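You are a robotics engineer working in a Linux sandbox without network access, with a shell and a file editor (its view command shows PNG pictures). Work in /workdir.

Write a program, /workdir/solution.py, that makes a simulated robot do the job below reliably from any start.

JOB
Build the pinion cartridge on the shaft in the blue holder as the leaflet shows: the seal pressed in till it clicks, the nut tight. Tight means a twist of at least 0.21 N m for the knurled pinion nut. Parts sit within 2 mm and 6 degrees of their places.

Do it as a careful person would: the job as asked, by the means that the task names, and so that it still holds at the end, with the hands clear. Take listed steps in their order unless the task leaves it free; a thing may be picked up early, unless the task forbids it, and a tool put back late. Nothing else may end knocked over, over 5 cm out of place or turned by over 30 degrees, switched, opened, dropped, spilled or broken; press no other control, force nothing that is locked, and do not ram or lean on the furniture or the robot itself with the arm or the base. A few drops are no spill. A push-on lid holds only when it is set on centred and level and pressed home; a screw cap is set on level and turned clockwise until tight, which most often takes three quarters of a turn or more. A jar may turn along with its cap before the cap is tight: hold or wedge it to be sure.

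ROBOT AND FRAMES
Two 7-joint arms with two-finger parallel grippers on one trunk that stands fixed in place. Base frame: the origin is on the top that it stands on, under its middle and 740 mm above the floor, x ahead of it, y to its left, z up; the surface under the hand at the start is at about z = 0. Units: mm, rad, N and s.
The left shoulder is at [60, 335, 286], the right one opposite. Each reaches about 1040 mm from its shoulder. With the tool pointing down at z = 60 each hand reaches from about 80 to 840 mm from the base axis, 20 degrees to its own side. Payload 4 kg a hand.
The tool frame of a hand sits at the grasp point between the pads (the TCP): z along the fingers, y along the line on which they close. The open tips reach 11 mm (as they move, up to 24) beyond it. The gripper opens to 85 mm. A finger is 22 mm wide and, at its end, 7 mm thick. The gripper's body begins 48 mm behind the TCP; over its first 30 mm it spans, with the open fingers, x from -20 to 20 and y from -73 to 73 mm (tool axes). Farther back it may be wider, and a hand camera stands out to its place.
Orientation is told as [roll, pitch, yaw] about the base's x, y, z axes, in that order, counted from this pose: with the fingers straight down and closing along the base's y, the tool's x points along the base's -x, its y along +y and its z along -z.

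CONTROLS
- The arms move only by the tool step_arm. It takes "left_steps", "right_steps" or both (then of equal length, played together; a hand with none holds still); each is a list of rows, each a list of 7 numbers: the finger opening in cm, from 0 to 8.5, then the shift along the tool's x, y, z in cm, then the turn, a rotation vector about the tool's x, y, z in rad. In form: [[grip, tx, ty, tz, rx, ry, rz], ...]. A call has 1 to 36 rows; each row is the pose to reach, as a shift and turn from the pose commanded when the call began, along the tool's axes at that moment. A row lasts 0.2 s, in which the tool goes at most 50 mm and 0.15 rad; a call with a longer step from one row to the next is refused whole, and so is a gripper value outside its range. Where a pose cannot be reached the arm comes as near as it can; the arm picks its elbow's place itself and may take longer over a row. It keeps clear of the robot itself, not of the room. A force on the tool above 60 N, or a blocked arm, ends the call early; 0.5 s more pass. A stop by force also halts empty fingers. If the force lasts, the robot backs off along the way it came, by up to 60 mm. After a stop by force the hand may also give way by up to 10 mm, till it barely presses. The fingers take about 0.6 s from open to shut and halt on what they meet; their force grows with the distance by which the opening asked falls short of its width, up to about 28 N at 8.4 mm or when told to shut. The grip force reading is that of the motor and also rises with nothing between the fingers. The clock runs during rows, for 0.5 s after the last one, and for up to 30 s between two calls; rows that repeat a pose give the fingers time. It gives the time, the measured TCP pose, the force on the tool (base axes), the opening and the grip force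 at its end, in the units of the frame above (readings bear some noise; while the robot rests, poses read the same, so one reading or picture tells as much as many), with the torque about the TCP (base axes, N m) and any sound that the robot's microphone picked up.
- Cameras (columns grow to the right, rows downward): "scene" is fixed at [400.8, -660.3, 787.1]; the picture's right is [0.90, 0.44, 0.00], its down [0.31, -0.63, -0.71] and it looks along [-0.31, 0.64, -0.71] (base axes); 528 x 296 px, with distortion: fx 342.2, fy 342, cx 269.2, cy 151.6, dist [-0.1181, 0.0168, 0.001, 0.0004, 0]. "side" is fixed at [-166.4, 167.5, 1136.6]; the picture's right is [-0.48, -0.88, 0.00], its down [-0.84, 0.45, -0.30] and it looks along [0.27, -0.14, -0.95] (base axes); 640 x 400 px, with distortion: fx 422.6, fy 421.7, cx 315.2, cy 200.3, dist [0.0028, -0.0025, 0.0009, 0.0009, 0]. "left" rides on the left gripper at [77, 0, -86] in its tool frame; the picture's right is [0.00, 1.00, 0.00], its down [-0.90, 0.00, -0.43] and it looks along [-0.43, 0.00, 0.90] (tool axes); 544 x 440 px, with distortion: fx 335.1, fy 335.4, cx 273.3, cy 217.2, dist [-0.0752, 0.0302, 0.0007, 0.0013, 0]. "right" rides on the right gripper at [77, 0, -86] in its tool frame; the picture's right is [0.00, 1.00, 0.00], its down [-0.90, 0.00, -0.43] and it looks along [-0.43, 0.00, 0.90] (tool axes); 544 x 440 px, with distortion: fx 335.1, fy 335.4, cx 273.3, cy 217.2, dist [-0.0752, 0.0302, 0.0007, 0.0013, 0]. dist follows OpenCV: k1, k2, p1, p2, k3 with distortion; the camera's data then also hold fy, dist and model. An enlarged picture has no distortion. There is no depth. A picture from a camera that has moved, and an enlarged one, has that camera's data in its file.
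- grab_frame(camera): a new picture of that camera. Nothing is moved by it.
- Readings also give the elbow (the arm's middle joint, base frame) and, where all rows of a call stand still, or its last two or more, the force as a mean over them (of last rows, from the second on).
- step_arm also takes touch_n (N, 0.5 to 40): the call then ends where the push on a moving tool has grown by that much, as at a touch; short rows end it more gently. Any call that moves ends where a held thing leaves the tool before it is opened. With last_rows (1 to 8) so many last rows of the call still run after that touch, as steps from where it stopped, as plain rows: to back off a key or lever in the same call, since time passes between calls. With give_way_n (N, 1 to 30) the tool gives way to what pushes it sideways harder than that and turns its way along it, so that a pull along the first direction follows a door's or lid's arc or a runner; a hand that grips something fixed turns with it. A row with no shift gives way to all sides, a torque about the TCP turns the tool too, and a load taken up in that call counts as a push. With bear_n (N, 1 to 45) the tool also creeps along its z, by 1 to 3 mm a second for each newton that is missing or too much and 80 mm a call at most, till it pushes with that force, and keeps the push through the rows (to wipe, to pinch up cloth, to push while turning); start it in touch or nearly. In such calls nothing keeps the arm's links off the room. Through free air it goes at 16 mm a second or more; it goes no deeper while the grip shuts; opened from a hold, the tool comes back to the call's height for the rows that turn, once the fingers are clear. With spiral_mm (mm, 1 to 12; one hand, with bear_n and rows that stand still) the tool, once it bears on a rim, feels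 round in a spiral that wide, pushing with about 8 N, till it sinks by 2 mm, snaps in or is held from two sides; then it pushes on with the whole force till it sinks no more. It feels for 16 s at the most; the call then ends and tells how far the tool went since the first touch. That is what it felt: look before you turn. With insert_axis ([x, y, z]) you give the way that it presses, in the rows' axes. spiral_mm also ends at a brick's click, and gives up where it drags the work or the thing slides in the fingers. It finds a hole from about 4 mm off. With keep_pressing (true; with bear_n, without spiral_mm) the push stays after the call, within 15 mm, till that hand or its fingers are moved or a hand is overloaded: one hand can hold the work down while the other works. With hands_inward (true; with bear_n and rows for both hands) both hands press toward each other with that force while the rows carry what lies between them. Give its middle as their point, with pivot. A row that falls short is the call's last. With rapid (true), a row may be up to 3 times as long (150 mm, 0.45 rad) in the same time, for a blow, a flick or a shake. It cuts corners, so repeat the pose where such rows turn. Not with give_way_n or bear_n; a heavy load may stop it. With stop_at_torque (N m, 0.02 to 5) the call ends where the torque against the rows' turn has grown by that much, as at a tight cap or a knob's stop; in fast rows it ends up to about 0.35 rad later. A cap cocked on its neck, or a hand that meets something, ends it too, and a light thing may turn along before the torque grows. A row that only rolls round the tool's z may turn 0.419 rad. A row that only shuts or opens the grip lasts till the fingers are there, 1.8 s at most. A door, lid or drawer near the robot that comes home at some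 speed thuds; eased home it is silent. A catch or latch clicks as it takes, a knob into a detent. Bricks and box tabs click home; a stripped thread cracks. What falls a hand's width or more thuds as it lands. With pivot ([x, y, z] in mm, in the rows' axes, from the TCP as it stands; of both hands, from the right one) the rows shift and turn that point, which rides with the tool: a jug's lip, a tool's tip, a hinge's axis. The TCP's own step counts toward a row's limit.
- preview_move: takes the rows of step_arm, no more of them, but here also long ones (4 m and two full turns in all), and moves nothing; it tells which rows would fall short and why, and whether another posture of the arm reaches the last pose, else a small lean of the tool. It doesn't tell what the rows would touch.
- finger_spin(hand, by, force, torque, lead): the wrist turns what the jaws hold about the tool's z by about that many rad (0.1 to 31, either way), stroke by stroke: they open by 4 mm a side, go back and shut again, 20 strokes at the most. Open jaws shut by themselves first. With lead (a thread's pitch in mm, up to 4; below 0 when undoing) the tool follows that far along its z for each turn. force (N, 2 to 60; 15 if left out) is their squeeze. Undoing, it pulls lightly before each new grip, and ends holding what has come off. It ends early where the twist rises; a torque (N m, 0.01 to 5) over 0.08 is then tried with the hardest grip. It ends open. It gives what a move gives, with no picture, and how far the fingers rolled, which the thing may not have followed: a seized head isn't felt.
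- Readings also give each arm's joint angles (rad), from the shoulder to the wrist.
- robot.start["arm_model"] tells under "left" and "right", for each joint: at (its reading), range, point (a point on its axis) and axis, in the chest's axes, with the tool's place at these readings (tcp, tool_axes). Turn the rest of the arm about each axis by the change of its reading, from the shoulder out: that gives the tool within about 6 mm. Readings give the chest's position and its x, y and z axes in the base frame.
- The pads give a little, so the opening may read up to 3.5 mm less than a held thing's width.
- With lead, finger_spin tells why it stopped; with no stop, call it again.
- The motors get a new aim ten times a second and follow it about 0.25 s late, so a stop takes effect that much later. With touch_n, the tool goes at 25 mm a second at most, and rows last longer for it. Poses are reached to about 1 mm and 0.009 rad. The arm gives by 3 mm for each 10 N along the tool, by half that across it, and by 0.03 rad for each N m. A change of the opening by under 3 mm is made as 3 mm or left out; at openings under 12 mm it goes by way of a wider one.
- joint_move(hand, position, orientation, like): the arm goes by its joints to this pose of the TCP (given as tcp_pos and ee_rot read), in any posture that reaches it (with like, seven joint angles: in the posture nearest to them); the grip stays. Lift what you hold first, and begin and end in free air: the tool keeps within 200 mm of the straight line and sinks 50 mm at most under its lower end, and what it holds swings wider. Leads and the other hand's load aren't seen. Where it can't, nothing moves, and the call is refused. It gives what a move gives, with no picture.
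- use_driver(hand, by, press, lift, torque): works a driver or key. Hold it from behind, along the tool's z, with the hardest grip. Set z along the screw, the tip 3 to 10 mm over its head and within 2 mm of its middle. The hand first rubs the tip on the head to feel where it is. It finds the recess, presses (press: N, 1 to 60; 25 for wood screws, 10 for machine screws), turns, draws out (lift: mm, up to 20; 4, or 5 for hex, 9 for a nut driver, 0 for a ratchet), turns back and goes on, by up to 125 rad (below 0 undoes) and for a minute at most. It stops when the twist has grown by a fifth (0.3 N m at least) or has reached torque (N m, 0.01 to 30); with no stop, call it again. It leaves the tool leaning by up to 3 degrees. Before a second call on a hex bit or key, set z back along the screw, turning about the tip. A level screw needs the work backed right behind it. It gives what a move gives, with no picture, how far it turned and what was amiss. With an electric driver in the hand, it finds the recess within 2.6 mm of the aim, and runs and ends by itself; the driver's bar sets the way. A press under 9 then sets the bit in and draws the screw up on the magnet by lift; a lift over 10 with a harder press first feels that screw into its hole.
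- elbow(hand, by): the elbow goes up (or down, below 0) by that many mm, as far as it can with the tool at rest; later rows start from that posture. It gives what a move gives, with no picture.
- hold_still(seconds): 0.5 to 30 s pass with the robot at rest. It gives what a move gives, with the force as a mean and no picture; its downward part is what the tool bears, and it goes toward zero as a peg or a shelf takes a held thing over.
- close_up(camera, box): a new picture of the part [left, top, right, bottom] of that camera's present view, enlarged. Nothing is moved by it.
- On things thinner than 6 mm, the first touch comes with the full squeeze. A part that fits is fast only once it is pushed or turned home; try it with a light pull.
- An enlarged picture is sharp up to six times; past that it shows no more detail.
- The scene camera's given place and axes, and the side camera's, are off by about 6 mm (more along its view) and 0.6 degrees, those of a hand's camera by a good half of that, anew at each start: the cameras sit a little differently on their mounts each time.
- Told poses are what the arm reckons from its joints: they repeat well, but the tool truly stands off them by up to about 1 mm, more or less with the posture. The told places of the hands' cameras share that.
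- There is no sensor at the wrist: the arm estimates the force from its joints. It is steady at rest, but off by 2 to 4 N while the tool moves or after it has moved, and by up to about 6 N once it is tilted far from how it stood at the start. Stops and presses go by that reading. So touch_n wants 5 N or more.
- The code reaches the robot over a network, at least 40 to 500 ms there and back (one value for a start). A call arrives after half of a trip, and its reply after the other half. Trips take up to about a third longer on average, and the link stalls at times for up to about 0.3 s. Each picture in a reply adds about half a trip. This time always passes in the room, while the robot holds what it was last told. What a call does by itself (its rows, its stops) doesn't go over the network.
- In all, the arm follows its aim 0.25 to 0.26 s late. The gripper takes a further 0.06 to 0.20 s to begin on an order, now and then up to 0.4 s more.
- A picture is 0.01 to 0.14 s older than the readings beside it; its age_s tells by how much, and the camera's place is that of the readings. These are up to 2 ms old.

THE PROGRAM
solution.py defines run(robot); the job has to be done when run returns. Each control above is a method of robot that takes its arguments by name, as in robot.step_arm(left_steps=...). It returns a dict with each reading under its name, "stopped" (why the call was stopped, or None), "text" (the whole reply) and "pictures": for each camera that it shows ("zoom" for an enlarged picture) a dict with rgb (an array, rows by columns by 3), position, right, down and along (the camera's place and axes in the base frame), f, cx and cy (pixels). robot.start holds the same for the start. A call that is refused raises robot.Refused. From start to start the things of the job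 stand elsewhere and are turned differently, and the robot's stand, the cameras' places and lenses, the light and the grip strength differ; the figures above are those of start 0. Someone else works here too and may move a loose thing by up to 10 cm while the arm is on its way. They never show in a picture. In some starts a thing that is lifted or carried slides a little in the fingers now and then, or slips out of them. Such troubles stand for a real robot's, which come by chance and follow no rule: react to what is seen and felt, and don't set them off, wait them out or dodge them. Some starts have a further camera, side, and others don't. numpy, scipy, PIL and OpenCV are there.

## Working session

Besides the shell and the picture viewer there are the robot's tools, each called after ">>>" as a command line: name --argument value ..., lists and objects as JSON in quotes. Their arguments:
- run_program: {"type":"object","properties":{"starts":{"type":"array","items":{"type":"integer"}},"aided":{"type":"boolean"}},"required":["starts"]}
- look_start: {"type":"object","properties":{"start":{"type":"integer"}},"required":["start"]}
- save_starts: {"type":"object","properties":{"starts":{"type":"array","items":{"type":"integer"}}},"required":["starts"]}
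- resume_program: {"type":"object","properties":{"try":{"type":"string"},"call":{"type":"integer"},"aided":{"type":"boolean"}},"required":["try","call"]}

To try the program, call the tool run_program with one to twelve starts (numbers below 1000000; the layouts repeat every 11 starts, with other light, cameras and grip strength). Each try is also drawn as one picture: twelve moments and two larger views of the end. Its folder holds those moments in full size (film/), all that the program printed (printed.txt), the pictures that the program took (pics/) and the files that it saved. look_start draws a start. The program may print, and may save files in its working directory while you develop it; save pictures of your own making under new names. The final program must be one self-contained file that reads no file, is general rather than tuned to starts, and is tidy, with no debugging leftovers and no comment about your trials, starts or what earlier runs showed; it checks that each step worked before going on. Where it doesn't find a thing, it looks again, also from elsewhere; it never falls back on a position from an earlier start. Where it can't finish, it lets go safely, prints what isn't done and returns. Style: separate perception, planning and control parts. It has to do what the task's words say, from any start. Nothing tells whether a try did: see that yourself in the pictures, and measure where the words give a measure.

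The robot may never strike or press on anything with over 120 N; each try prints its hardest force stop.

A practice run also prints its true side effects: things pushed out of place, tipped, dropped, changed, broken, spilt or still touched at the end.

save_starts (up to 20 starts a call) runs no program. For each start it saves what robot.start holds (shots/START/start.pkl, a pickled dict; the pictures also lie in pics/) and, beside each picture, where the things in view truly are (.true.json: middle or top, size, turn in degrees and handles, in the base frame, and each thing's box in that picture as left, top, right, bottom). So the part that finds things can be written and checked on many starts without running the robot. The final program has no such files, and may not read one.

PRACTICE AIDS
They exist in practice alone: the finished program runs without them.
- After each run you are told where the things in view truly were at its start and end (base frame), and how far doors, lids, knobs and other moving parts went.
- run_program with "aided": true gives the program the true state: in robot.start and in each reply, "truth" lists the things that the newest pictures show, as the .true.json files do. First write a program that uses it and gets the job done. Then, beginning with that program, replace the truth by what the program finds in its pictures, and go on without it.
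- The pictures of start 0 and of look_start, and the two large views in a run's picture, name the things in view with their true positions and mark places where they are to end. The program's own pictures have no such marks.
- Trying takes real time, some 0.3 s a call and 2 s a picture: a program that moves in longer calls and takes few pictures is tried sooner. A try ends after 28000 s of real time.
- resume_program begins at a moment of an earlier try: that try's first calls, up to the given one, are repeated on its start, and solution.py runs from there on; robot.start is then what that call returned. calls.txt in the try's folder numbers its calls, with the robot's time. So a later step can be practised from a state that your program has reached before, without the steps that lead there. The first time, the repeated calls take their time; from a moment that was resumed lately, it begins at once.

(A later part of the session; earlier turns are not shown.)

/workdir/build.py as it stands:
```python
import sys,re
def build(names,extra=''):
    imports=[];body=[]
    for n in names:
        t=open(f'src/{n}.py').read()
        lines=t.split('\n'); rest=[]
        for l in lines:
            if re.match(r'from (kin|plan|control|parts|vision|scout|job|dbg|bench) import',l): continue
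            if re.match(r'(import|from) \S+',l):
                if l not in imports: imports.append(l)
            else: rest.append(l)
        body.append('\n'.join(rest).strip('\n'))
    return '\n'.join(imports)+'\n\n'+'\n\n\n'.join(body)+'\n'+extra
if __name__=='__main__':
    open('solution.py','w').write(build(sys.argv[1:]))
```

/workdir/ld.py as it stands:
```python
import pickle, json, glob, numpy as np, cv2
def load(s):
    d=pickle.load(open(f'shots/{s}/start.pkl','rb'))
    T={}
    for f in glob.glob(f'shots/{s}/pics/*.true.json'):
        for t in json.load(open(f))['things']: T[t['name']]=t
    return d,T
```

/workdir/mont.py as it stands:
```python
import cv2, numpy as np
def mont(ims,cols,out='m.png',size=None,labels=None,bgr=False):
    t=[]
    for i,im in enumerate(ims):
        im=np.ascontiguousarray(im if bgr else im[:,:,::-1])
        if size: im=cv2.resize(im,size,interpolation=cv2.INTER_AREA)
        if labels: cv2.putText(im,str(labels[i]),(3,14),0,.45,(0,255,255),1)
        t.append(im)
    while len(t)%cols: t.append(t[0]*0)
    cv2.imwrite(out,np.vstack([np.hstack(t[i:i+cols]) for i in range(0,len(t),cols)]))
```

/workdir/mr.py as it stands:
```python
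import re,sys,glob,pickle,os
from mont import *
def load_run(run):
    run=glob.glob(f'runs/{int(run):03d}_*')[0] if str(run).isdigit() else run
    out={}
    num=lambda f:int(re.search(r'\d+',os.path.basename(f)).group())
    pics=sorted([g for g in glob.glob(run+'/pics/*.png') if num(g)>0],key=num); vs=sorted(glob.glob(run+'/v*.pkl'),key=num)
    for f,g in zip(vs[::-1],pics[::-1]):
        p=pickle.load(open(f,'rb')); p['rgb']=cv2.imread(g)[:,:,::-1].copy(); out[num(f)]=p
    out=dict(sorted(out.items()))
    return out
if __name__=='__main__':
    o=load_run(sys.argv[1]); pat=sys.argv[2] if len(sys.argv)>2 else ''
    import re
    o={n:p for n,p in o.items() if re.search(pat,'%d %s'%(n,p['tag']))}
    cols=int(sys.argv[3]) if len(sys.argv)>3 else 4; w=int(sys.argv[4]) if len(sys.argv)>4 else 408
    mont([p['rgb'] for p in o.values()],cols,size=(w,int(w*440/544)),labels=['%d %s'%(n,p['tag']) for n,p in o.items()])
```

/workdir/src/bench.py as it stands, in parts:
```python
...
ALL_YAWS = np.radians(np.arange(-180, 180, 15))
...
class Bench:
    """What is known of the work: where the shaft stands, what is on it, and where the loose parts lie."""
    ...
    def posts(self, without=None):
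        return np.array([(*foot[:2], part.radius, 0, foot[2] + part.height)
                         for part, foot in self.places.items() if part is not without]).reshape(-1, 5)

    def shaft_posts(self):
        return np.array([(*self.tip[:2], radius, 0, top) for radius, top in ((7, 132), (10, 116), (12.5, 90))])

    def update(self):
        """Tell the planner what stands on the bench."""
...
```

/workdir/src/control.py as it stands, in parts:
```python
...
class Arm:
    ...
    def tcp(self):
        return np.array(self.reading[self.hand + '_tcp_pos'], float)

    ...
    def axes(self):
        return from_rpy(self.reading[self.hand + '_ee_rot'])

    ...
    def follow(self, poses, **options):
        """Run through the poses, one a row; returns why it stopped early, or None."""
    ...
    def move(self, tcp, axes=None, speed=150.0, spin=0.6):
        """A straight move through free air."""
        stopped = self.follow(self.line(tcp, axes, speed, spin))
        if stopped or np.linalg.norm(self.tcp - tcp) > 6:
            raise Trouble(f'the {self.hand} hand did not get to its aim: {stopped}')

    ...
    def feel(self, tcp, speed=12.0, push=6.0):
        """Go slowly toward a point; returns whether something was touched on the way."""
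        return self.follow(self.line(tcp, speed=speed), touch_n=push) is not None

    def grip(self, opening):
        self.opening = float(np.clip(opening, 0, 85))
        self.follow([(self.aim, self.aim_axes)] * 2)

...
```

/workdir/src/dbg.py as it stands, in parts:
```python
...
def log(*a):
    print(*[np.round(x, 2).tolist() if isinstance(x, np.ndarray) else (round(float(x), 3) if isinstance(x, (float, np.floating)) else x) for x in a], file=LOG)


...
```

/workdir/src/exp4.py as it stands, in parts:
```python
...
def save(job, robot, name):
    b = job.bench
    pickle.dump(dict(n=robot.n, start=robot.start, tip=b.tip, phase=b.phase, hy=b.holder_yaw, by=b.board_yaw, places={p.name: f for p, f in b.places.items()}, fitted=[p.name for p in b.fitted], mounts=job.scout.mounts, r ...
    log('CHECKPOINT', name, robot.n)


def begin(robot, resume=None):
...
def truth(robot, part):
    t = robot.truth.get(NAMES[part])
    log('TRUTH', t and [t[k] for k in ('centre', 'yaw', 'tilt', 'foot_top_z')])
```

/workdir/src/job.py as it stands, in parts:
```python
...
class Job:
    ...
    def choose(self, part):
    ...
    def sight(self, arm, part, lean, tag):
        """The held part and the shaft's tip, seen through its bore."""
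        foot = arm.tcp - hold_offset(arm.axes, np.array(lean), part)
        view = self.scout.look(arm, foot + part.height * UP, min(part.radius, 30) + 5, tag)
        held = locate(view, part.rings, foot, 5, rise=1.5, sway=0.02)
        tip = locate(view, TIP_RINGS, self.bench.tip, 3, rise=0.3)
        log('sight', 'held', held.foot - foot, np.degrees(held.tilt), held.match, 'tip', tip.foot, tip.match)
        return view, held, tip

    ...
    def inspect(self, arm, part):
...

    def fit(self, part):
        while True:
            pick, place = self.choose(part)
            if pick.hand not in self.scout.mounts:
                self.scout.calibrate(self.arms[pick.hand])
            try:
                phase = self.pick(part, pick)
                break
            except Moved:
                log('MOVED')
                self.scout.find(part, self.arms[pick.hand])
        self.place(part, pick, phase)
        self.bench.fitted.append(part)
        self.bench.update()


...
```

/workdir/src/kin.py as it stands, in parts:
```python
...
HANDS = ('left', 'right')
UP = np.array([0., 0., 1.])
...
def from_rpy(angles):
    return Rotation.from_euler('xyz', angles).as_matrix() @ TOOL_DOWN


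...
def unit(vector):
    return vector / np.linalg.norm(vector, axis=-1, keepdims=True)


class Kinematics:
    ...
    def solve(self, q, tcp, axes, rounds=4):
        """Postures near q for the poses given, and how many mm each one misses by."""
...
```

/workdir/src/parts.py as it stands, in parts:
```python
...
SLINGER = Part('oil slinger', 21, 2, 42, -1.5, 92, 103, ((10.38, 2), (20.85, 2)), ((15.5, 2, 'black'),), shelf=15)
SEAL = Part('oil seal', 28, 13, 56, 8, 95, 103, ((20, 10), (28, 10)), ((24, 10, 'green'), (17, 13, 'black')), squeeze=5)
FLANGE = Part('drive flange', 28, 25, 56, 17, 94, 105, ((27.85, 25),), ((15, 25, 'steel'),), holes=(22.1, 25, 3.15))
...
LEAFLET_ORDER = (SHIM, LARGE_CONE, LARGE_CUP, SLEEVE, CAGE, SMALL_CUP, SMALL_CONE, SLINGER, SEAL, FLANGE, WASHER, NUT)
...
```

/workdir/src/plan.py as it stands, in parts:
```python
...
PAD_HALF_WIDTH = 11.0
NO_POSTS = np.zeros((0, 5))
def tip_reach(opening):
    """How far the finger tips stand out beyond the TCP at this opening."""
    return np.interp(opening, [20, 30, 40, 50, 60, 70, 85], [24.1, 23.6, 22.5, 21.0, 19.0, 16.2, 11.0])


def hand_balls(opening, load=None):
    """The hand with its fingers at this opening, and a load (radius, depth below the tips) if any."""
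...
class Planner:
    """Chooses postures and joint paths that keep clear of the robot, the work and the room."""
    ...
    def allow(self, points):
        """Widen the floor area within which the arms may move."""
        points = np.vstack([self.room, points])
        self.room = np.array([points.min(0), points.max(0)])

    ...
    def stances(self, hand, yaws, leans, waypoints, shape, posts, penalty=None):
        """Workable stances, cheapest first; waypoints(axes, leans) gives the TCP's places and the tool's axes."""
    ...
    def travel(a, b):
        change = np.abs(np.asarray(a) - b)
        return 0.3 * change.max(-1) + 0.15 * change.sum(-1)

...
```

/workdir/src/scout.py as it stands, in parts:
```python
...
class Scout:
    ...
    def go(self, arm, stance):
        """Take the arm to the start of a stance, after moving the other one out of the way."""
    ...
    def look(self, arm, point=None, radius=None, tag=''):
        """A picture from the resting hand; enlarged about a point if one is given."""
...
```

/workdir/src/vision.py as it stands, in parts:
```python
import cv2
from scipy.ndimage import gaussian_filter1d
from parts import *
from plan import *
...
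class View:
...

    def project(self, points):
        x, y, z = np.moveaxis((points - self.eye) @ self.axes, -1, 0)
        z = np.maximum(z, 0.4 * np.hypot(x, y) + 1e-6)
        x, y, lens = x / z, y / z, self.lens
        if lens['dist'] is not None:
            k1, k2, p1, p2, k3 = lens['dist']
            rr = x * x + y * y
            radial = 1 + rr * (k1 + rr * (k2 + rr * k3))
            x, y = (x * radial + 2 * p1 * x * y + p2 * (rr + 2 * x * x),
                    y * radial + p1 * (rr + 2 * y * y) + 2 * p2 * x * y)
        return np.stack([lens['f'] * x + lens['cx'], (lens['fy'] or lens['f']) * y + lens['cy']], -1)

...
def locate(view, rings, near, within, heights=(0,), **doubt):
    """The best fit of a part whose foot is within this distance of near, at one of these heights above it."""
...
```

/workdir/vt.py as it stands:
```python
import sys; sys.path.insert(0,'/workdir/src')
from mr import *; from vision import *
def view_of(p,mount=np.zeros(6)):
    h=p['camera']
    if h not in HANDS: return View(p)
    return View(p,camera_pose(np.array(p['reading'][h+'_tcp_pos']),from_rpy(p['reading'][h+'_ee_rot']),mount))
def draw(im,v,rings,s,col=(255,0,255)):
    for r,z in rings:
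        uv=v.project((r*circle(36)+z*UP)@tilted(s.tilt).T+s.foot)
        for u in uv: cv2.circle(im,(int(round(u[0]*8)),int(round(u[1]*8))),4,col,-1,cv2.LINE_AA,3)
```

>>> run_program --starts '[0]' --aided true

```text
start 0: the program ran to its end; ended at 442 s after 318 calls; force stops 0; side effects: none; picture: runs/018_start0/film.png
truly, at the start (base frame, mm): brass depth shim middle [57.0, 237.0, 16.0], turned -101.0 degrees; large bearing cone middle [201.0, 56.0, 8.0], turned -56.0 degrees; large bearing cup middle [142.0, 145.0, 7.0], turned -68.0 degrees; black spacer sleeve middle [163.0, 240.0, 11.0], turned -126.0 degrees; red bearing cage middle [319.0, 92.0, 30.0], turned -87.0 degrees; small bearing cup middle [164.0, -121.0, 6.0], turned -93.0 degrees; small bearing cone middle [151.0, -262.0, 8.0], turned -102.0 degrees; black oil slinger middle [45.0, 176.0, 16.0], turned -101.0 degrees; splined drive flange middle [255.0, -227.0, 13.0], turned -62.0 degrees; pinion washer middle [33.0, 119.0, 17.0], turned -101.0 degrees; green oil seal middle [90.0, -81.0, 6.0], turned -75.0 degrees; knurled pinion nut middle [158.0, -329.0, 8.0], turned -62.0 degrees; pinion leaflet middle [514.0, -67.0, 133.0], turned -84.0 degrees; pinion shaft middle [180.0, -30.0, 70.0], turned -90.0 degrees; white tray middle [305.0, 585.0, 13.0], turned -90.0 degrees
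truly, at the end (base frame, mm): brass depth shim middle [180.0, -30.0, 39.0], turned -104.0 degrees; large bearing cone middle [180.0, -31.0, 47.0], turned -46.0 degrees; large bearing cup middle [181.0, -31.0, 49.0], turned -81.0 degrees; black spacer sleeve middle [180.0, -31.0, 66.0], turned 174.0 degrees; red bearing cage middle [181.0, -32.0, 74.0], turned -91.0 degrees; small bearing cup middle [180.0, -31.0, 84.0], turned -91.0 degrees; small bearing cone middle [180.0, -31.0, 85.0], turned -113.0 degrees; black oil slinger middle [180.0, -30.0, 93.0], turned -92.0 degrees; splined drive flange middle [255.0, -227.0, 13.0], turned -62.0 degrees; pinion washer middle [33.0, 119.0, 17.0], turned -101.0 degrees; green oil seal middle [90.0, -82.0, 6.0], turned -75.0 degrees; knurled pinion nut middle [158.0, -329.0, 8.0], turned -62.0 degrees; pinion shaft middle [180.0, -30.0, 70.0], turned -90.0 degrees; shim board middle [45.0, 176.0, 8.0], turned -101.0 degrees; pinion leaflet middle [514.0, -67.0, 133.0], turned -84.0 degrees
```

```bash
cd /workdir && grep -v '^  ' runs/018_start0/log.txt | cut -c1-150; grep -n "stopped" runs/018_start0/log.txt | cut -c1-20,150-420 | tail -8; python3 mr.py 18 'slinger|seal|small bearing cone' 6 320
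```

```text
===== brass shim
CHECKPOINT 0 0
mount right 6 [-0.96, -3.28, -6.64] [0.5, 10.13, -0.68] [180.52, -29.84, 131.98] 0.958
hover [55.46, 237.19, 14.13] 0.991 [0.9900000095367432, 0.9900000095367432]
around [55.84, 237.16, 14.66] 0.986 False
sight held [0.25, 0.16, 0.34] [0.06, -0.34] 0.909 tip [180.14, -29.94, 131.98] 0.994
miss [-0.5, 0.41, -0.0] 0.0
sight held [0.29, -0.19, 0.32] [-0.04, -0.43] 0.906 tip [180.16, -30.02, 131.98] 0.994
miss [-0.06, -0.67, -0.0] 0.0
sight held [0.09, -0.19, 0.13] [-0.04, -0.42] 0.907 tip [179.98, -29.91, 131.97] 0.994
miss [-0.04, 0.14, -0.0] 0.0
down 45.354 wanted 45.5 False
sight held [-0.14, -0.13, -0.25] [-0.04, -0.01] 0.365 tip [178.04, -29.33, 132.0] 0.446
inspect brass shim [-0.58, 0.37, 2.25] [0.03, 0.14] 0.593 tip [180.41, -30.17, 131.99] 0.993 29.75 0.524
TRUTH [[180.0, -30.0, 39.0], -104.0, 0, [38.0, 39.0]]
===== large bearing cone
CHECKPOINT 1 51
hover [202.12, 57.14, -0.03] 0.951 [0.9900000095367432, 0.9700000286102295, 0.8899999856948853]
around [201.95, 57.41, 0.18] 0.927 False
sight held [-0.1, 0.47, 0.41] [0.0, 0.04] 0.929 tip [180.87, -28.9, 131.98] 0.891
miss [0.98, 1.2, -0.0] 0.0
sight held [-0.09, 0.46, 0.29] [-0.07, 0.08] 0.936 tip [181.01, -28.87, 131.96] 0.94
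miss [-0.05, -0.24, -0.0] 0.0
down 39.7 wanted 37 True
sight held [0.08, 0.27, 0.04] [-0.21, -0.08] 0.558 tip [180.55, -27.9, 132.01] 0.795
inspect large bearing cone [0.72, -0.59, 0.86] [-0.1, -0.14] 0.773 tip [180.93, -28.5, 132.01] 0.993 29.75 0.459
TRUTH [[181.0, -31.0, 47.0], -46.0, 0, [39.0, 55.0]]
===== large bearing cup
CHECKPOINT 2 79
hover [142.2, 147.02, 0.1] 0.984 [1.0, 0.9700000286102295]
around [141.91, 147.2, 0.27] 0.978 False
sight held [-0.47, 0.53, -0.35] [0.11, -0.09] 0.938 tip [180.78, -28.06, 131.99] 0.892
miss [0.2, 0.43, -0.0] 0.0
sight held [-0.35, 0.33, -0.84] [0.13, -0.15] 0.961 tip [180.7, -28.0, 131.99] 0.967
miss [-0.19, -0.61, -0.0] 0.0
sight held [-0.27, 0.54, -0.34] [0.13, -0.11] 0.947 tip [180.85, -28.2, 131.98] 0.943
miss [-0.12, 0.48, -0.0] 0.0
sight held [-0.15, 0.43, -0.63] [0.09, -0.13] 0.96 tip [180.63, -28.21, 132.0] 0.969
miss [0.13, -0.42, -0.0] 0.0
down 42.728 wanted 40 True
sight held [-0.25, 0.52, -0.62] [0.06, -0.16] 0.686 tip [179.87, -27.71, 131.99] 0.745
inspect large bearing cup [1.2, -0.54, 0.92] [0.01, -0.05] 0.947 tip [180.49, -28.02, 132.02] 0.993 29.75 0.522
TRUTH [[181.0, -31.0, 49.0], -81.0, 0, [42.0, 55.0]]
===== spacer sleeve
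CHECKPOINT 3 113
hover [162.51, 242.45, 0.79] 0.975 [0.9599999785423279, 0.9900000095367432]
around [161.68, 242.23, 0.47] 0.876 False
sight held [-0.71, 0.49, 0.19] [0.06, 0.06] 0.915 tip [180.83, -28.15, 132.01] 0.994
miss [1.27, -0.81, -0.0] 0.0
sight held [-1.01, 0.78, -0.1] [0.03, 0.02] 0.921 tip [180.56, -27.92, 132.0] 0.995
miss [-0.4, -0.58, -0.0] 0.0
sight held [-1.0, 0.9, -0.09] [0.05, 0.04] 0.924 tip [180.69, -28.29, 132.0] 0.995
miss [0.12, 0.35, -0.0] 0.0
down 56.258 wanted 53 True
sight held [-0.93, 0.82, -0.28] [0.09, -0.03] 0.582 tip [179.81, -27.82, 132.05] 0.994
inspect spacer sleeve [0.35, -0.61, 1.61] [-0.02, -0.04] 0.834 tip [180.39, -27.8, 132.02] 0.993 29.75 0.5
TRUTH [[180.0, -31.0, 66.0], 173.0, 0, [55.0, 77.0]]
===== bearing cage
CHECKPOINT 4 144
hover [319.25, 94.0, 0.3] 0.985 [0.9900000095367432, 0.9800000190734863]
around [319.04, 94.28, 0.51] 0.973 False
sight held [0.32, 0.54, -0.22] [0.23, -0.31] 0.947 tip [181.11, -28.28, 131.96] 0.875
miss [0.71, -0.97, -0.0] 0.0
sight held [-0.03, 0.65, 0.28] [0.25, -0.25] 0.947 tip [180.8, -28.46, 131.96] 0.925
miss [-0.13, -0.77, -0.0] 0.0
sight held [-0.05, 0.76, 0.39] [0.26, -0.23] 0.944 tip [180.92, -28.37, 131.96] 0.919
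miss [-0.09, 0.31, -0.0] 0.0
down 45.065 wanted 42 True
sight held [0.06, 0.45, 0.13] [0.05, -0.22] 0.955 tip [180.22, -27.66, 132.02] 0.986
inspect bearing cage [0.81, -1.23, 0.84] [0.04, -0.02] 0.996 tip [180.62, -28.06, 132.03] 0.974 29.75 0.421
TRUTH [[181.0, -32.0, 74.0], -90.0, 0, [44.0, 103.0]]
===== small bearing cup
CHECKPOINT 5 174
mount left 6 [-0.24, 1.39, 2.76] [-1.26, 3.61, 1.46] [180.13, -30.73, 132.01] 0.882
hover [164.06, -120.52, 3.89] 0.991 [0.9900000095367432, 0.9900000095367432]
around [164.04, -120.69, 3.12] 0.989 False
sight held [0.2, 0.22, 2.87] [-0.18, -0.21] 0.983 tip [180.09, -30.47, 132.0] 0.991
miss [0.24, -0.16, -0.0] 0.0
down 102.894 wanted 101.0 False
sight held [0.02, 0.11, 2.77] [-0.11, 0.09] 0.865 tip [180.22, -30.48, 131.99] 0.99
inspect small bearing cup [-0.27, -0.62, 3.95] [0.01, -0.0] 0.998 tip [180.17, -30.36, 131.99] 0.99 30.25 0.522
TRUTH [[180.0, -31.0, 84.0], -92.0, 0, [78.0, 90.0]]
===== small bearing cone
CHECKPOINT 6 223
hover [151.13, -261.62, 0.76] 0.989 [0.9900000095367432, 0.9800000190734863]
around [150.95, -261.61, 0.57] 0.979 False
sight held [0.29, 0.17, 1.1] [-0.02, 0.03] 0.851 tip [180.21, -30.6, 132.0] 0.988
miss [-0.29, -0.9, -0.0] 0.0
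sight held [0.28, 0.31, 0.57] [0.02, -0.03] 0.818 tip [180.52, -30.58, 132.0] 0.99
miss [0.19, 0.7, -0.0] 0.0
sight held [0.22, 0.18, 0.91] [-0.0, -0.02] 0.85 tip [180.52, -30.7, 132.0] 0.989
miss [-0.29, -0.21, -0.0] 0.0
down 97.974 wanted 98.0 False
sight held [0.23, 0.21, 0.64] [-0.19, -0.15] 0.946 tip [180.33, -30.42, 131.99] 0.987
inspect small bearing cone [-0.05, -0.53, 1.77] [-0.17, 0.38] 0.763 tip [180.22, -30.52, 132.01] 0.988 29.75 0.501
TRUTH [[180.0, -31.0, 85.0], -113.0, 0, [77.0, 93.0]]
===== oil slinger
CHECKPOINT 7 254
hover [44.53, 175.8, 15.62] 0.913 [0.8399999737739563, 0.9900000095367432]
around [44.48, 175.76, 15.25] 0.927 False
sight held [0.46, 0.35, -0.32] [0.37, -0.45] 0.915 tip [181.04, -30.34, 131.98] 0.996
miss [0.66, -0.09, -0.0] 0.0
sight held [0.05, 0.23, -0.65] [0.24, -0.51] 0.909 tip [181.06, -30.25, 131.96] 0.997
miss [-0.24, 0.02, -0.0] 0.0
down 109.831 wanted 110.0 False
sight held [0.2, 0.09, -0.01] [0.03, -0.16] 0.874 tip [181.16, -30.29, 131.97] 0.996
inspect oil slinger [-0.08, -0.05, 1.37] [-0.03, 0.02] 0.829 tip [180.96, -30.21, 131.98] 0.994 29.75 0.594
TRUTH [[180.0, -30.0, 93.0], -92.0, 0, [93.0, 94.0]]
===== oil seal
CHECKPOINT 8 284
hover [89.71, -81.55, -0.55] 0.974 [0.9900000095367432, 0.9599999785423279]
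around [89.57, -81.63, -0.47] 0.972 False
sight held [2.22, 1.12, -0.63] [-0.11, 0.02] 0.367 tip [179.98, -30.61, 132.02] 0.993
miss [-3.73, -1.52, -0.0] 0.0
sight held [4.32, 1.91, -0.2] [0.08, -0.11] 0.447 tip [180.0, -30.62, 132.01] 0.992
miss [-1.61, -0.89, -0.0] 0.0
sight held [4.58, 1.86, 0.12] [0.08, -0.03] 0.317 tip [180.22, -30.5, 132.02] 0.991
miss [0.35, 0.08, -0.0] 0.0
down 100.075 wanted 100.5 False
sight held [5.02, 1.75, 0.43] [-0.19, -0.26] 0.568 tip [180.14, -30.74, 132.01] 0.987
inspect oil seal [0.73, -0.41, 5.44] [-0.16, 0.06] 0.662 tip [180.07, -30.68, 131.98] 0.99 30.25 0.453
TRUTH [[90.0, -82.0, 6.0], -75.0, 0, [0.0, 13.0]]
CHECKPOINT 9 318
95:   72 step_arm riopped in row 36 (right hand): the force on the tool changed by as much as was asked; the commanded pose now lies on the row's line, as far along as the tool got
145:   106 step_arm pped in row 36 (right hand): the force on the tool changed by as much as was asked; the commanded pose now lies on the row's line, as far along as the tool got
190:   137 step_arm stopped in row 36 (right hand): the force on the tool changed by as much as was asked; the commanded pose now lies on the row's line, as far along as the tool got
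234:   167 step_arm opped in row 36 (right hand): the force on the tool changed by as much as was asked; the commanded pose now lies on the row's line, as far along as the tool got
```

View /workdir/m.png

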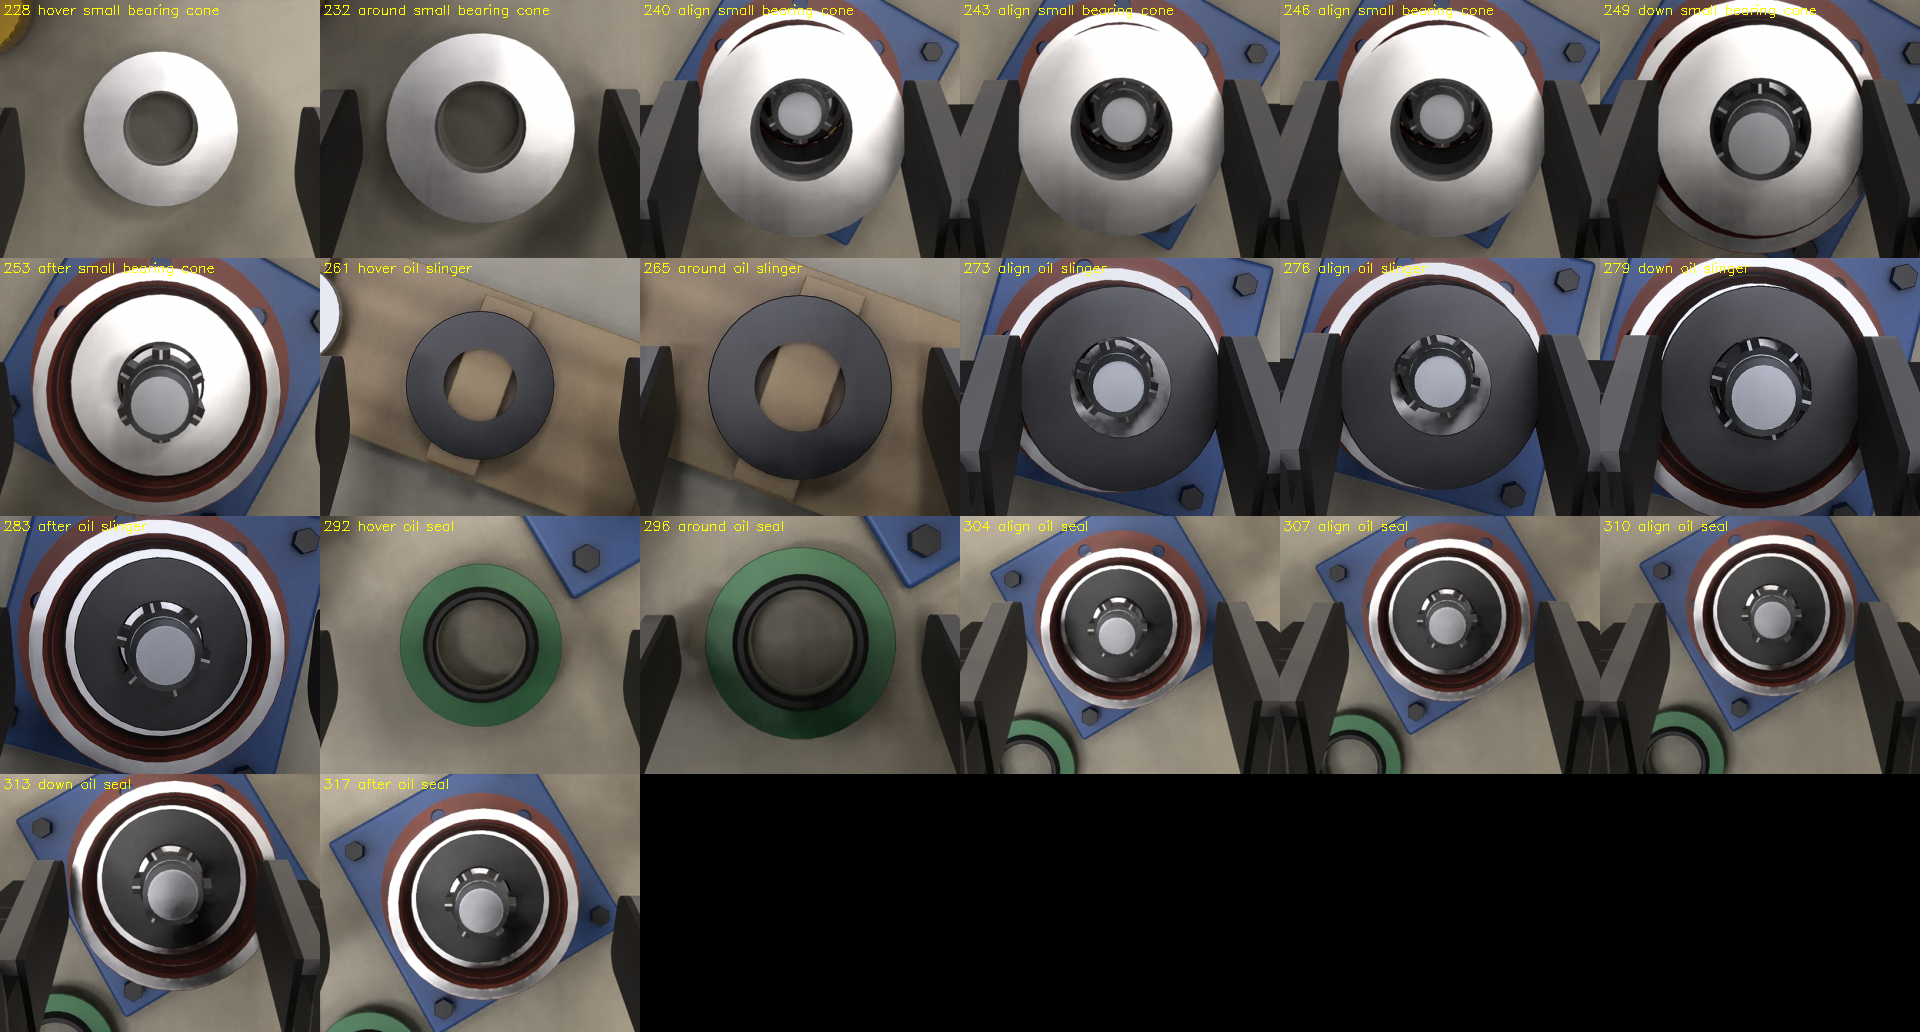

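```bash
cd /workdir && sed -n '/CHECKPOINT 8/,$p' runs/018_start0/log.txt | grep step_arm | cut -c1-170
```

```text
   285 step_arm left  t 393.1 [407.6, 454.8, 321.1] [-0.002, -0.004, 1.34] F [-0.7, 0.5, -0.8] M [-0.11, -0.15, -0.01] w 69.9 0.0 
   293 step_arm left  t 416.8 [85.7, -88.0, 43.6] [0.003, 0.524, -2.094] F [0.7, 0.1, -0.8] M [-0.15, 0.11, -0.07] w 69.9 0.1 
   294 step_arm left {'touch_n': 6.0} t 418.2 [86.0, -88.0, 27.1] [0.004, 0.522, -2.094] F [-2.6, 1.8, -0.5] M [-0.26, -0.33, -0.24] w 69.9 0.1 
   297 step_arm left  t 420.6 [86.0, -88.0, 27.2] [0.004, 0.522, -2.094] F [-2.2, 1.8, 0.0] M [-0.21, -0.31, -0.26] w 51.4 1.1 
   298 step_arm left  t 421.6 [86.0, -87.9, 41.6] [0.004, 0.52, -2.093] F [-0.8, 1.9, -2.1] M [-0.17, -0.06, -0.24] w 51.1 0.1 
   299 step_arm left  t 422.6 [86.6, -87.1, 77.3] [0.004, 0.52, -2.094] F [-0.6, 0.6, -1.2] M [-0.28, -0.06, -0.38] w 51.1 0.1 
   302 step_arm left  t 426.2 [177.8, -36.5, 167.3] [0.003, 0.523, -2.092] F [0.4, 0.6, 0.3] M [-0.1, 0.2, -0.26] w 51.1 0.0 
   305 step_arm left  t 428.9 [173.6, -37.9, 165.2] [0.003, 0.522, -2.095] F [-0.6, 1.1, 0.2] M [-0.32, 0.12, -0.33] w 51.1 0.0 
   308 step_arm left  t 431.6 [171.6, -38.7, 165.6] [0.003, 0.522, -2.095] F [-0.4, 0.9, -0.4] M [-0.14, 0.07, -0.21] w 51.1 0.1 
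   311 step_arm left {'touch_n': 6.0} t 436.6 [171.9, -38.9, 126.7] [0.002, 0.522, -2.095] F [-1.2, 1.3, 0.4] M [-0.33, 0.08, -0.31] w 51.1 0.1 
   314 step_arm left  t 439.3 [171.9, -39.0, 126.9] [0.003, 0.522, -2.095] F [-1.1, 1.4, 0.5] M [-0.34, 0.09, -0.31] w 69.9 0.0 
   315 step_arm left  t 440.1 [172.0, -38.8, 150.1] [0.003, 0.52, -2.095] F [-0.8, 1.5, -2.0] M [-0.08, -0.13, -0.41] w 69.9 0.0 
   318 step_arm left  t 442.5 [177.8, -36.8, 192.2] [0.003, 0.52, -2.093] F [1.0, 0.3, -0.1] M [-0.21, 0.15, -0.15] w 69.9 0.2 
```

```bash
cd /workdir && cat > src/exp6.py <<'E'
def run(robot):
    robot, job = begin(robot, '/workdir/runs/018_start0/ck_8.pk')
    part = SEAL
    pick, place = job.choose(part)
    arm = job.arms[pick.hand]
    arm.grip(70)
    job.scout.go(arm, pick)
    for w, dz in ((48, 0), (45, 0), (41, 0), (35, 0), (45, -3)):
        log('=====', w, dz)
        offset = pick.points[-1] - job.bench.places[part] + dz * UP
        view = job.scout.look(arm, job.bench.places[part] + part.height * UP, part.radius + 15, 'hover ' + part.name)
        foot = locate(view, part.rings, job.bench.places[part], 12).foot * [1, 1, 0]
        arm.move(foot + offset + 15 * UP)
        arm.feel(foot + offset, speed=22)
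        arm.grip(w)
        try:
            arm.move(foot + offset + 15 * UP, speed=60)
            arm.move(foot + offset + 40 * UP + [0, 20, 0], speed=250)
            arm.move(foot + offset + 40 * UP, speed=250)
            job.scout.look(arm, foot + 50 * UP, 42, 'held %d %d' % (w, dz))
            truth(robot, part)
            arm.move(foot + offset + 1 * UP, speed=60)
        except Trouble as e:
            log(e)
        arm.grip(70)
        arm.move(pick.points[0])
E
python3 build.py kin parts plan bench control vision dbg scout job exp4 exp6
```

```text
(no output)
```

>>> resume_program --try "runs/018_start0" --call 284 --aided true

```text
start 0: the program ran to its end; ended at 478 s after 71 calls; force stops 0; side effects: none; picture: runs/019_start0/film.png
truly, at the start (base frame, mm): brass depth shim middle [57.0, 237.0, 16.0], turned -101.0 degrees; large bearing cone middle [201.0, 56.0, 8.0], turned -56.0 degrees; large bearing cup middle [142.0, 145.0, 7.0], turned -68.0 degrees; black spacer sleeve middle [163.0, 240.0, 11.0], turned -126.0 degrees; red bearing cage middle [319.0, 92.0, 30.0], turned -87.0 degrees; small bearing cup middle [164.0, -121.0, 6.0], turned -93.0 degrees; small bearing cone middle [151.0, -262.0, 8.0], turned -102.0 degrees; black oil slinger middle [45.0, 176.0, 16.0], turned -101.0 degrees; splined drive flange middle [255.0, -227.0, 13.0], turned -62.0 degrees; pinion washer middle [33.0, 119.0, 17.0], turned -101.0 degrees; green oil seal middle [90.0, -81.0, 6.0], turned -75.0 degrees; knurled pinion nut middle [158.0, -329.0, 8.0], turned -62.0 degrees; pinion leaflet middle [514.0, -67.0, 133.0], turned -84.0 degrees; pinion shaft middle [180.0, -30.0, 70.0], turned -90.0 degrees; white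 tray middle [305.0, 585.0, 13.0], turned -90.0 degrees
truly, at the end (base frame, mm): brass depth shim middle [180.0, -30.0, 39.0], turned -104.0 degrees; large bearing cone middle [180.0, -31.0, 47.0], turned -46.0 degrees; large bearing cup middle [181.0, -31.0, 49.0], turned -81.0 degrees; black spacer sleeve middle [180.0, -31.0, 66.0], turned 174.0 degrees; red bearing cage middle [181.0, -32.0, 74.0], turned -91.0 degrees; small bearing cup middle [180.0, -31.0, 84.0], turned -91.0 degrees; small bearing cone middle [180.0, -31.0, 85.0], turned -113.0 degrees; black oil slinger middle [180.0, -30.0, 93.0], turned -92.0 degrees; splined drive flange middle [255.0, -227.0, 13.0], turned -62.0 degrees; pinion washer middle [33.0, 119.0, 17.0], turned -101.0 degrees; green oil seal middle [92.0, -78.0, 6.0], turned -75.0 degrees; knurled pinion nut middle [158.0, -329.0, 8.0], turned -62.0 degrees; pinion shaft middle [180.0, -30.0, 70.0], turned -90.0 degrees; shim board middle [45.0, 176.0, 8.0], turned -101.0 degrees; pinion leaflet middle [514.0, -67.0, 133.0], turned -84.0 degrees
```

```bash
cd /workdir && grep -E "=====|TRUTH|step_arm|hand" runs/019_start0/log.txt | sed -E 's/\[[-0-9., ]+\] F.* w / w /' | cut -c1-130 | grep -v ' w 69\.\| w 70\.' ; python3 mr.py 19 'held' 5 380
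```

```text
===== 48 0
   295 step_arm left  t 419.1 [85.8, -88.4, 27.1]  w 48.8 1.3 
   296 step_arm left  t 420.1 [85.5, -87.9, 41.5]  w 51.4 0.8 
   297 step_arm left  t 420.9 [85.7, -67.4, 66.1]  w 48.8 1.1 
   298 step_arm left  t 421.7 [85.5, -87.9, 67.0]  w 48.5 0.8 
TRUTH [[90.0, -81.0, 42.0], -75.0, 1, [35.0, 49.0]]
   301 step_arm left  t 424.3 [85.5, -88.0, 28.6]  w 48.8 1.8 
===== 45 0
   308 step_arm left  t 431.6 [85.8, -87.5, 27.4]  w 45.5 2.5 
   309 step_arm left  t 432.6 [85.8, -87.4, 41.4]  w 45.5 1.9 
   310 step_arm left  t 433.4 [85.9, -66.9, 66.2]  w 45.5 1.8 
   311 step_arm left  t 434.2 [86.5, -86.9, 66.0]  w 45.5 2.0 
TRUTH [[90.0, -80.0, 45.0], -75.0, 0, [39.0, 51.0]]
   314 step_arm left  t 436.8 [86.1, -87.3, 27.6]  w 45.5 1.9 
===== 41 0
   321 step_arm left  t 444.3 [86.2, -87.2, 27.3]  w 40.7 4.1 
   322 step_arm left  t 445.3 [85.9, -86.2, 41.5]  w 40.7 3.4 
   323 step_arm left  t 446.1 [86.5, -66.7, 66.9]  w 40.7 4.2 
   324 step_arm left  t 446.9 [86.5, -86.2, 66.7]  w 40.7 4.3 
TRUTH [[90.0, -79.0, 46.0], -75.0, 0, [39.0, 52.0]]
   327 step_arm left  t 449.4 [86.2, -86.6, 27.5]  w 40.7 4.0 
===== 35 0
   334 step_arm left  t 457.5 [86.4, -86.3, 28.0]  w 37.7 7.2 
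   335 step_arm left  t 458.5 [87.4, -85.8, 41.4]  w 37.7 6.6 
   336 step_arm left  t 459.3 [87.0, -65.7, 66.6]  w 37.7 5.3 
   337 step_arm left  t 460.2 [86.8, -85.9, 66.7]  w 37.7 6.4 
TRUTH [[91.0, -78.0, 45.0], -75.0, 0, [39.0, 52.0]]
   340 step_arm left  t 462.8 [87.3, -85.7, 27.7]  w 37.7 6.5 
===== 45 -3
   347 step_arm left  t 470.1 [87.5, -85.3, 25.1]  w 45.9 2.3 
   348 step_arm left  t 471.1 [87.7, -84.8, 38.3]  w 45.9 1.7 
   349 step_arm left  t 471.9 [87.2, -64.4, 63.1]  w 45.9 1.3 
   350 step_arm left  t 472.7 [87.5, -85.3, 63.4]  w 45.9 1.8 
TRUTH [[92.0, -78.0, 45.0], -75.0, 0, [39.0, 51.0]]
   353 step_arm left  t 475.2 [87.8, -84.0, 24.8]  w 45.9 2.1 
```

View /workdir/m.png

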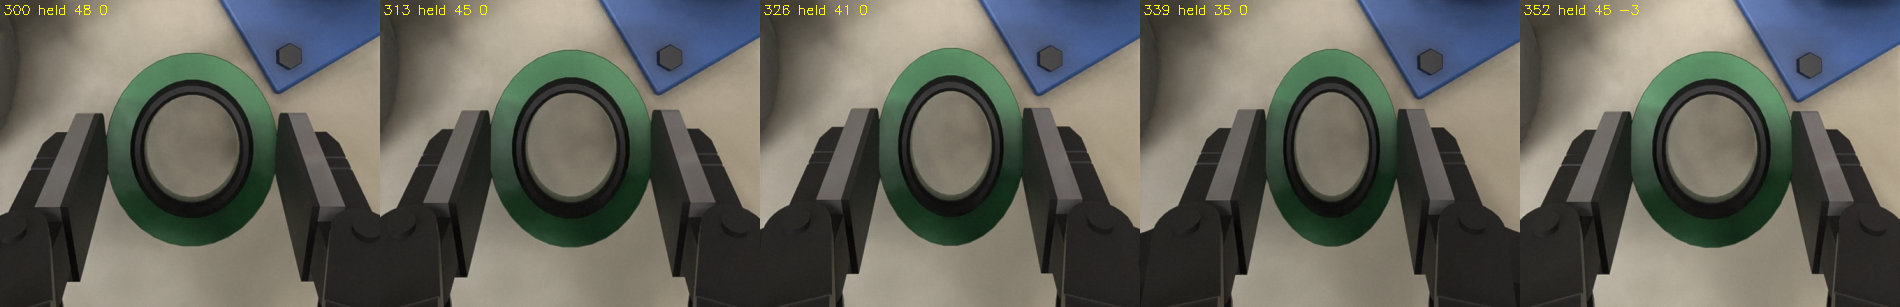

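```bash
cd /workdir && python3 - <<'E'
t=open('src/vision.py').read()
t=t.replace('''    def project(self, points):''','''    def unsquashed(self, middle, squash):
        """The view in which a thing squashed about its middle has its own shape again."""
        view = copy(self)
        view.eye, view.axes = middle + np.linalg.solve(squash, self.eye - middle), squash.T @ self.axes
        return view

    def project(self, points):''').replace("import cv2\n","import cv2\nfrom copy import copy\n",1)
open('src/vision.py','w').write(t)
E
cat > t15.py <<'E'
from vt import *; from t13 import radial
ck=pickle.load(open('runs/018_start0/ck_8.pk','rb'))
o=load_run(19)
for n,p in o.items():
    if not p['tag'].startswith('held'): continue
    v=view_of(p,ck['mounts']['left']); R=from_rpy(p['reading']['left_ee_rot']); w=p['reading']['left_gripper_width']
    t=[t for t in p['truth'] if 'seal' in t['name']][0]; foot=np.array(t['centre'][:2]+[t['foot_top_z'][0]],float)
    best=[]
    for a in np.arange(.6,1,.01):
      for b in (0.98,1,1.02,1.04):
        S=R@np.diag([1,a,1])@R.T; x=unit(R[:,0]*[1,1,0]); S=S+(b-1)*np.outer(x,x)
        if abs(a*56-w)>4: continue
        s=locate(v.unsquashed(foot,S),SEAL.rings,foot,3,rise=.1); best.append((round(float(s.match),2),round(a*56,1),b,(S@(s.foot-foot)).round(1).tolist()))
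    print(p['tag'],w,sorted(best)[::-1][:4])
E
python3 t15.py
cat > t16.py <<'E'
import sys; sys.path.insert(0,'src')
from ld import *; from bench import *
SH={0:(180,-30),1:(180,-430),2:(120,-20),4:(180,-330),5:(120,30),7:(170,-20),10:(170,-20),3:(180,-20),6:(120,0),8:(150,0),9:(130,0)}
for L,xy in sorted(SH.items()):
    d,T=load(L); pl=Planner(d); b=Bench(pl); b.tip=np.array([*xy,132.]); b.update(); pl.strip=np.array([0,380.]); pl.allow(b.tip[:2] + [[-330, -420], [330, 420]])
    out=''
    for h in HANDS:
        st=pl.stances(h,ALL_YAWS,[0],lambda a,l:(b.axis+np.array([185,150,125])[:,None]*UP+0*a[...,0],a),hand_balls(44),NO_POSTS)
        out+=' %s %d %s'%(h,len({s.yaw for s in st}),st and (round(st[0].cost,2),st[0].postures[1].round(2).tolist()))
    print(L,xy,out)
E
python3 t16.py
```

```text
held 48 0 48.5 [(0.92, np.float64(50.4), 1, [-0.2, -0.7, 0.0]), (0.87, np.float64(49.8), 1, [-0.3, -0.7, 0.1]), (0.86, np.float64(51.0), 1, [-0.2, -0.8, -0.0]), (0.71, np.float64(49.8), 1.02, [-0.2, -0.7, -0.0])]
held 45 0 45.5 [(0.89, np.float64(46.5), 1, [0.2, 0.1, -0.0]), (0.89, np.float64(45.9), 1, [0.2, 0.1, -0.0]), (0.85, np.float64(47.0), 0.98, [0.2, 0.0, 0.0]), (0.82, np.float64(47.0), 1, [0.2, 0.0, -0.1])]
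held 41 0 40.7 [(0.93, np.float64(41.4), 1, [0.6, -0.2, 0.0]), (0.91, np.float64(42.0), 1, [0.7, -0.2, -0.0]), (0.82, np.float64(42.6), 1, [0.7, -0.3, -0.1]), (0.73, np.float64(42.6), 0.98, [0.7, -0.2, 0.0])]
held 35 0 37.7 [(0.92, np.float64(38.1), 1, [0.2, -0.6, -0.0]), (0.91, np.float64(38.6), 1, [0.2, -0.6, -0.1]), (0.84, np.float64(38.6), 0.98, [0.2, -0.6, 0.0]), (0.79, np.float64(39.2), 0.98, [0.2, -0.6, -0.0])]
held 45 -3 45.9 [(0.88, np.float64(46.5), 1, [-0.4, -0.1, -0.0]), (0.86, np.float64(47.0), 0.98, [-0.4, -0.1, 0.1]), (0.84, np.float64(47.0), 1, [-0.3, -0.1, -0.1]), (0.83, np.float64(47.6), 0.98, [-0.3, -0.0, 0.0])]
0 (180, -30)  left 24 (np.float64(0.0), [1.25, 0.37, 0.0, 1.97, -0.0, 0.8, -1.24]) right 24 (np.float64(0.1), [1.19, 0.27, 0.0, 2.13, -0.0, 0.74, -2.23])
1 (180, -430)  left 0 [] right 0 []
2 (120, -20)  left 24 (np.float64(0.0), [1.4, 0.33, 0.0, 2.04, -0.0, 0.77, -1.4]) right 24 (np.float64(0.13), [1.38, 0.25, 0.0, 2.15, -0.0, 0.73, 2.29])
3 (180, -20)  left 24 (np.float64(0.0), [1.24, 0.35, 0.0, 1.99, -0.0, 0.79, -1.24]) right 24 (np.float64(0.06), [1.2, 0.28, 0.0, 2.11, -0.0, 0.75, -2.77])
4 (180, -330)  left 12 (np.float64(0.52), [1.39, 1.02, -0.0, 0.69, 0.0, 1.43, -2.44]) right 0 []
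5 (120, 30)  left 24 (np.float64(0.17), [1.37, 0.23, 0.0, 2.18, -0.0, 0.72, -0.06]) right 24 (np.float64(0.0), [1.4, 0.35, 0.0, 2.01, -0.0, 0.79, -1.4])
6 (120, 0)  left 24 (np.float64(0.05), [1.39, 0.29, 0.0, 2.1, -0.0, 0.75, -0.86]) right 24 (np.float64(0.05), [1.39, 0.29, 0.0, 2.1, -0.0, 0.75, 2.02])
7 (170, -20)  left 24 (np.float64(0.0), [1.26, 0.35, 0.0, 2.0, -0.0, 0.79, -1.26]) right 24 (np.float64(0.08), [1.23, 0.28, 0.0, 2.12, -0.0, 0.75, 2.44])
8 (150, 0)  left 24 (np.float64(0.02), [1.3, 0.3, 0.0, 2.08, -0.0, 0.76, -1.04]) right 24 (np.float64(0.02), [1.3, 0.3, 0.0, 2.08, -0.0, 0.76, 0.79])
9 (130, 0)  left 24 (np.float64(0.04), [1.36, 0.29, 0.0, 2.09, -0.0, 0.75, -1.1]) right 24 (np.float64(0.04), [1.36, 0.29, 0.0, 2.09, -0.0, 0.75, -1.62])
10 (170, -20)  left 24 (np.float64(0.0), [1.26, 0.35, 0.0, 2.0, -0.0, 0.79, -1.26]) right 24 (np.float64(0.08), [1.23, 0.28, 0.0, 2.12, -0.0, 0.75, -2.53])
```

```bash
cd /workdir && python3 - <<'E'
t=open('src/job.py').read()
t=t.replace("""        held = locate(view, part.rings, foot, 5, rise=1.5, sway=0.02)
""","""        squash = arm.axes @ np.diag([1, (arm.width + 1) / part.width if part is SEAL else 1, 1]) @ arm.axes.T
        held = locate(view.unsquashed(foot, squash), part.rings, foot, 5, rise=1.5, sway=0.02)
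        held.foot = foot + squash @ (held.foot - foot)
""")
t=t.replace("""    def fit(self, part):""","""    def press(self, part, radius, top, force):
        planner, bench = self.planner, self.bench
        opening = 2 * radius

        def waypoints(axes, leans):
            tips = bench.axis + np.array([165, top + 4, part.seat + 8])[:, None] * UP
            edge = np.sign(leans)[..., None] * PAD_HALF_WIDTH * axes[..., 0]
            return tips + edge - tip_reach(opening) * axes[..., 2], axes
        stances = [s for hand in self.scout.mounts for s in planner.stances(
            hand, ALL_YAWS, PRESS_LEANS, waypoints, hand_balls(opening), np.vstack([bench.posts(), bench.shaft_posts()]))]
        stance = min(stances, key=lambda s: s.cost + 0.4 * planner.travel(s.postures[0], planner.posture[s.hand]))
        arm = self.arms[stance.hand]
        arm.grip(opening)
        self.scout.go(arm, stance)
        arm.move(stance.points[1])
        arm.feel(stance.points[2] - 4 * UP)
        for f in force:
            arm.follow([(arm.aim, arm.aim_axes)] * 8, bear_n=f)
            log('pressed', f, arm.tcp[2] - stance.points[2][2] + part.seat + 8, {k: v for k, v in arm.reading.items() if not k.startswith(('left', 'right', 'truth', 'chest'))  and k != 'text'})
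        arm.move(stance.points[0])
        self.inspect(arm, part)

    def fit(self, part):""").replace("SIXTH = ","PRESS_LEANS = np.radians([30])\nSIXTH = ")
open('src/job.py','w').write(t)
t=open('src/parts.py').read().replace("squeeze=5","squeeze=13")
open('src/parts.py','w').write(t)
E
cat > src/exp6.py <<'E'
def run(robot):
    robot, job = begin(robot, '/workdir/runs/018_start0/ck_8.pk')
    for i, part in list(enumerate(LEAFLET_ORDER))[8:11]:
        log('=====', part.name)
        save(job, robot, i)
        job.fit(part)
        truth(robot, part)
        if part is SEAL:
            job.press(part, 21, 115, (8, 14, 20, 27, 35))
            truth(robot, part)
    save(job, robot, 11)
E
python3 build.py kin parts plan bench control vision dbg scout job exp4 exp6
```

```text
(no output)
```

>>> resume_program --try "runs/018_start0" --call 284 --aided true

```text
start 0: the program crashed; ended at 460 s after 44 calls; force stops 0; side effects: none; picture: runs/020_start0/film.png
truly, at the start (base frame, mm): brass depth shim middle [57.0, 237.0, 16.0], turned -101.0 degrees; large bearing cone middle [201.0, 56.0, 8.0], turned -56.0 degrees; large bearing cup middle [142.0, 145.0, 7.0], turned -68.0 degrees; black spacer sleeve middle [163.0, 240.0, 11.0], turned -126.0 degrees; red bearing cage middle [319.0, 92.0, 30.0], turned -87.0 degrees; small bearing cup middle [164.0, -121.0, 6.0], turned -93.0 degrees; small bearing cone middle [151.0, -262.0, 8.0], turned -102.0 degrees; black oil slinger middle [45.0, 176.0, 16.0], turned -101.0 degrees; splined drive flange middle [255.0, -227.0, 13.0], turned -62.0 degrees; pinion washer middle [33.0, 119.0, 17.0], turned -101.0 degrees; green oil seal middle [90.0, -81.0, 6.0], turned -75.0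 degrees; knurled pinion nut middle [158.0, -329.0, 8.0], turned -62.0 degrees; pinion leaflet middle [514.0, -67.0, 133.0], turned -84.0 degrees; pinion shaft middle [180.0, -30.0, 70.0], turned -90.0 degrees; white tray middle [305.0, 585.0, 13.0], turned -90.0 degrees
truly, at the end (base frame, mm): red bearing cage middle [180.0, -31.0, 74.0], turned -91.0 degrees; small bearing cone middle [180.0, -30.0, 85.0], turned -113.0 degrees; black oil slinger middle [180.0, -30.0, 93.0], turned -92.0 degrees; splined drive flange middle [255.0, -227.0, 13.0], turned -62.0 degrees; pinion washer middle [33.0, 119.0, 17.0], turned -101.0 degrees; green oil seal middle [180.0, -31.0, 102.0], turned -76.0 degrees; knurled pinion nut middle [158.0, -329.0, 8.0], turned -62.0 degrees; pinion shaft middle [180.0, -30.0, 70.0], turned -90.0 degrees; shim board middle [45.0, 176.0, 8.0], turned -101.0 degrees; pinion leaflet middle [514.0, -67.0, 133.0], turned -84.0 degrees
Traceback (most recent call last):
  File "solution.py", line 1082, in run
    job.press(part, 21, 115, (8, 14, 20, 27, 35))
    ~~~~~~~~~^^^^^^^^^^^^^^^^^^^^^^^^^^^^^^^^^^^^
  File "solution.py", line 1005, in press
    arm.move(stance.points[0])
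    ~~~~~~~~^^^^^^^^^^^^^^^^^^
  File "solution.py", line 493, in move
    raise Trouble(f'the {self.hand} hand did not get to its aim: {stopped}')
<run_path>.Trouble: the left hand did not get to its aim: stopped in row 3 (left hand): the held thing left the tool; the commanded pose is now the measured one
```

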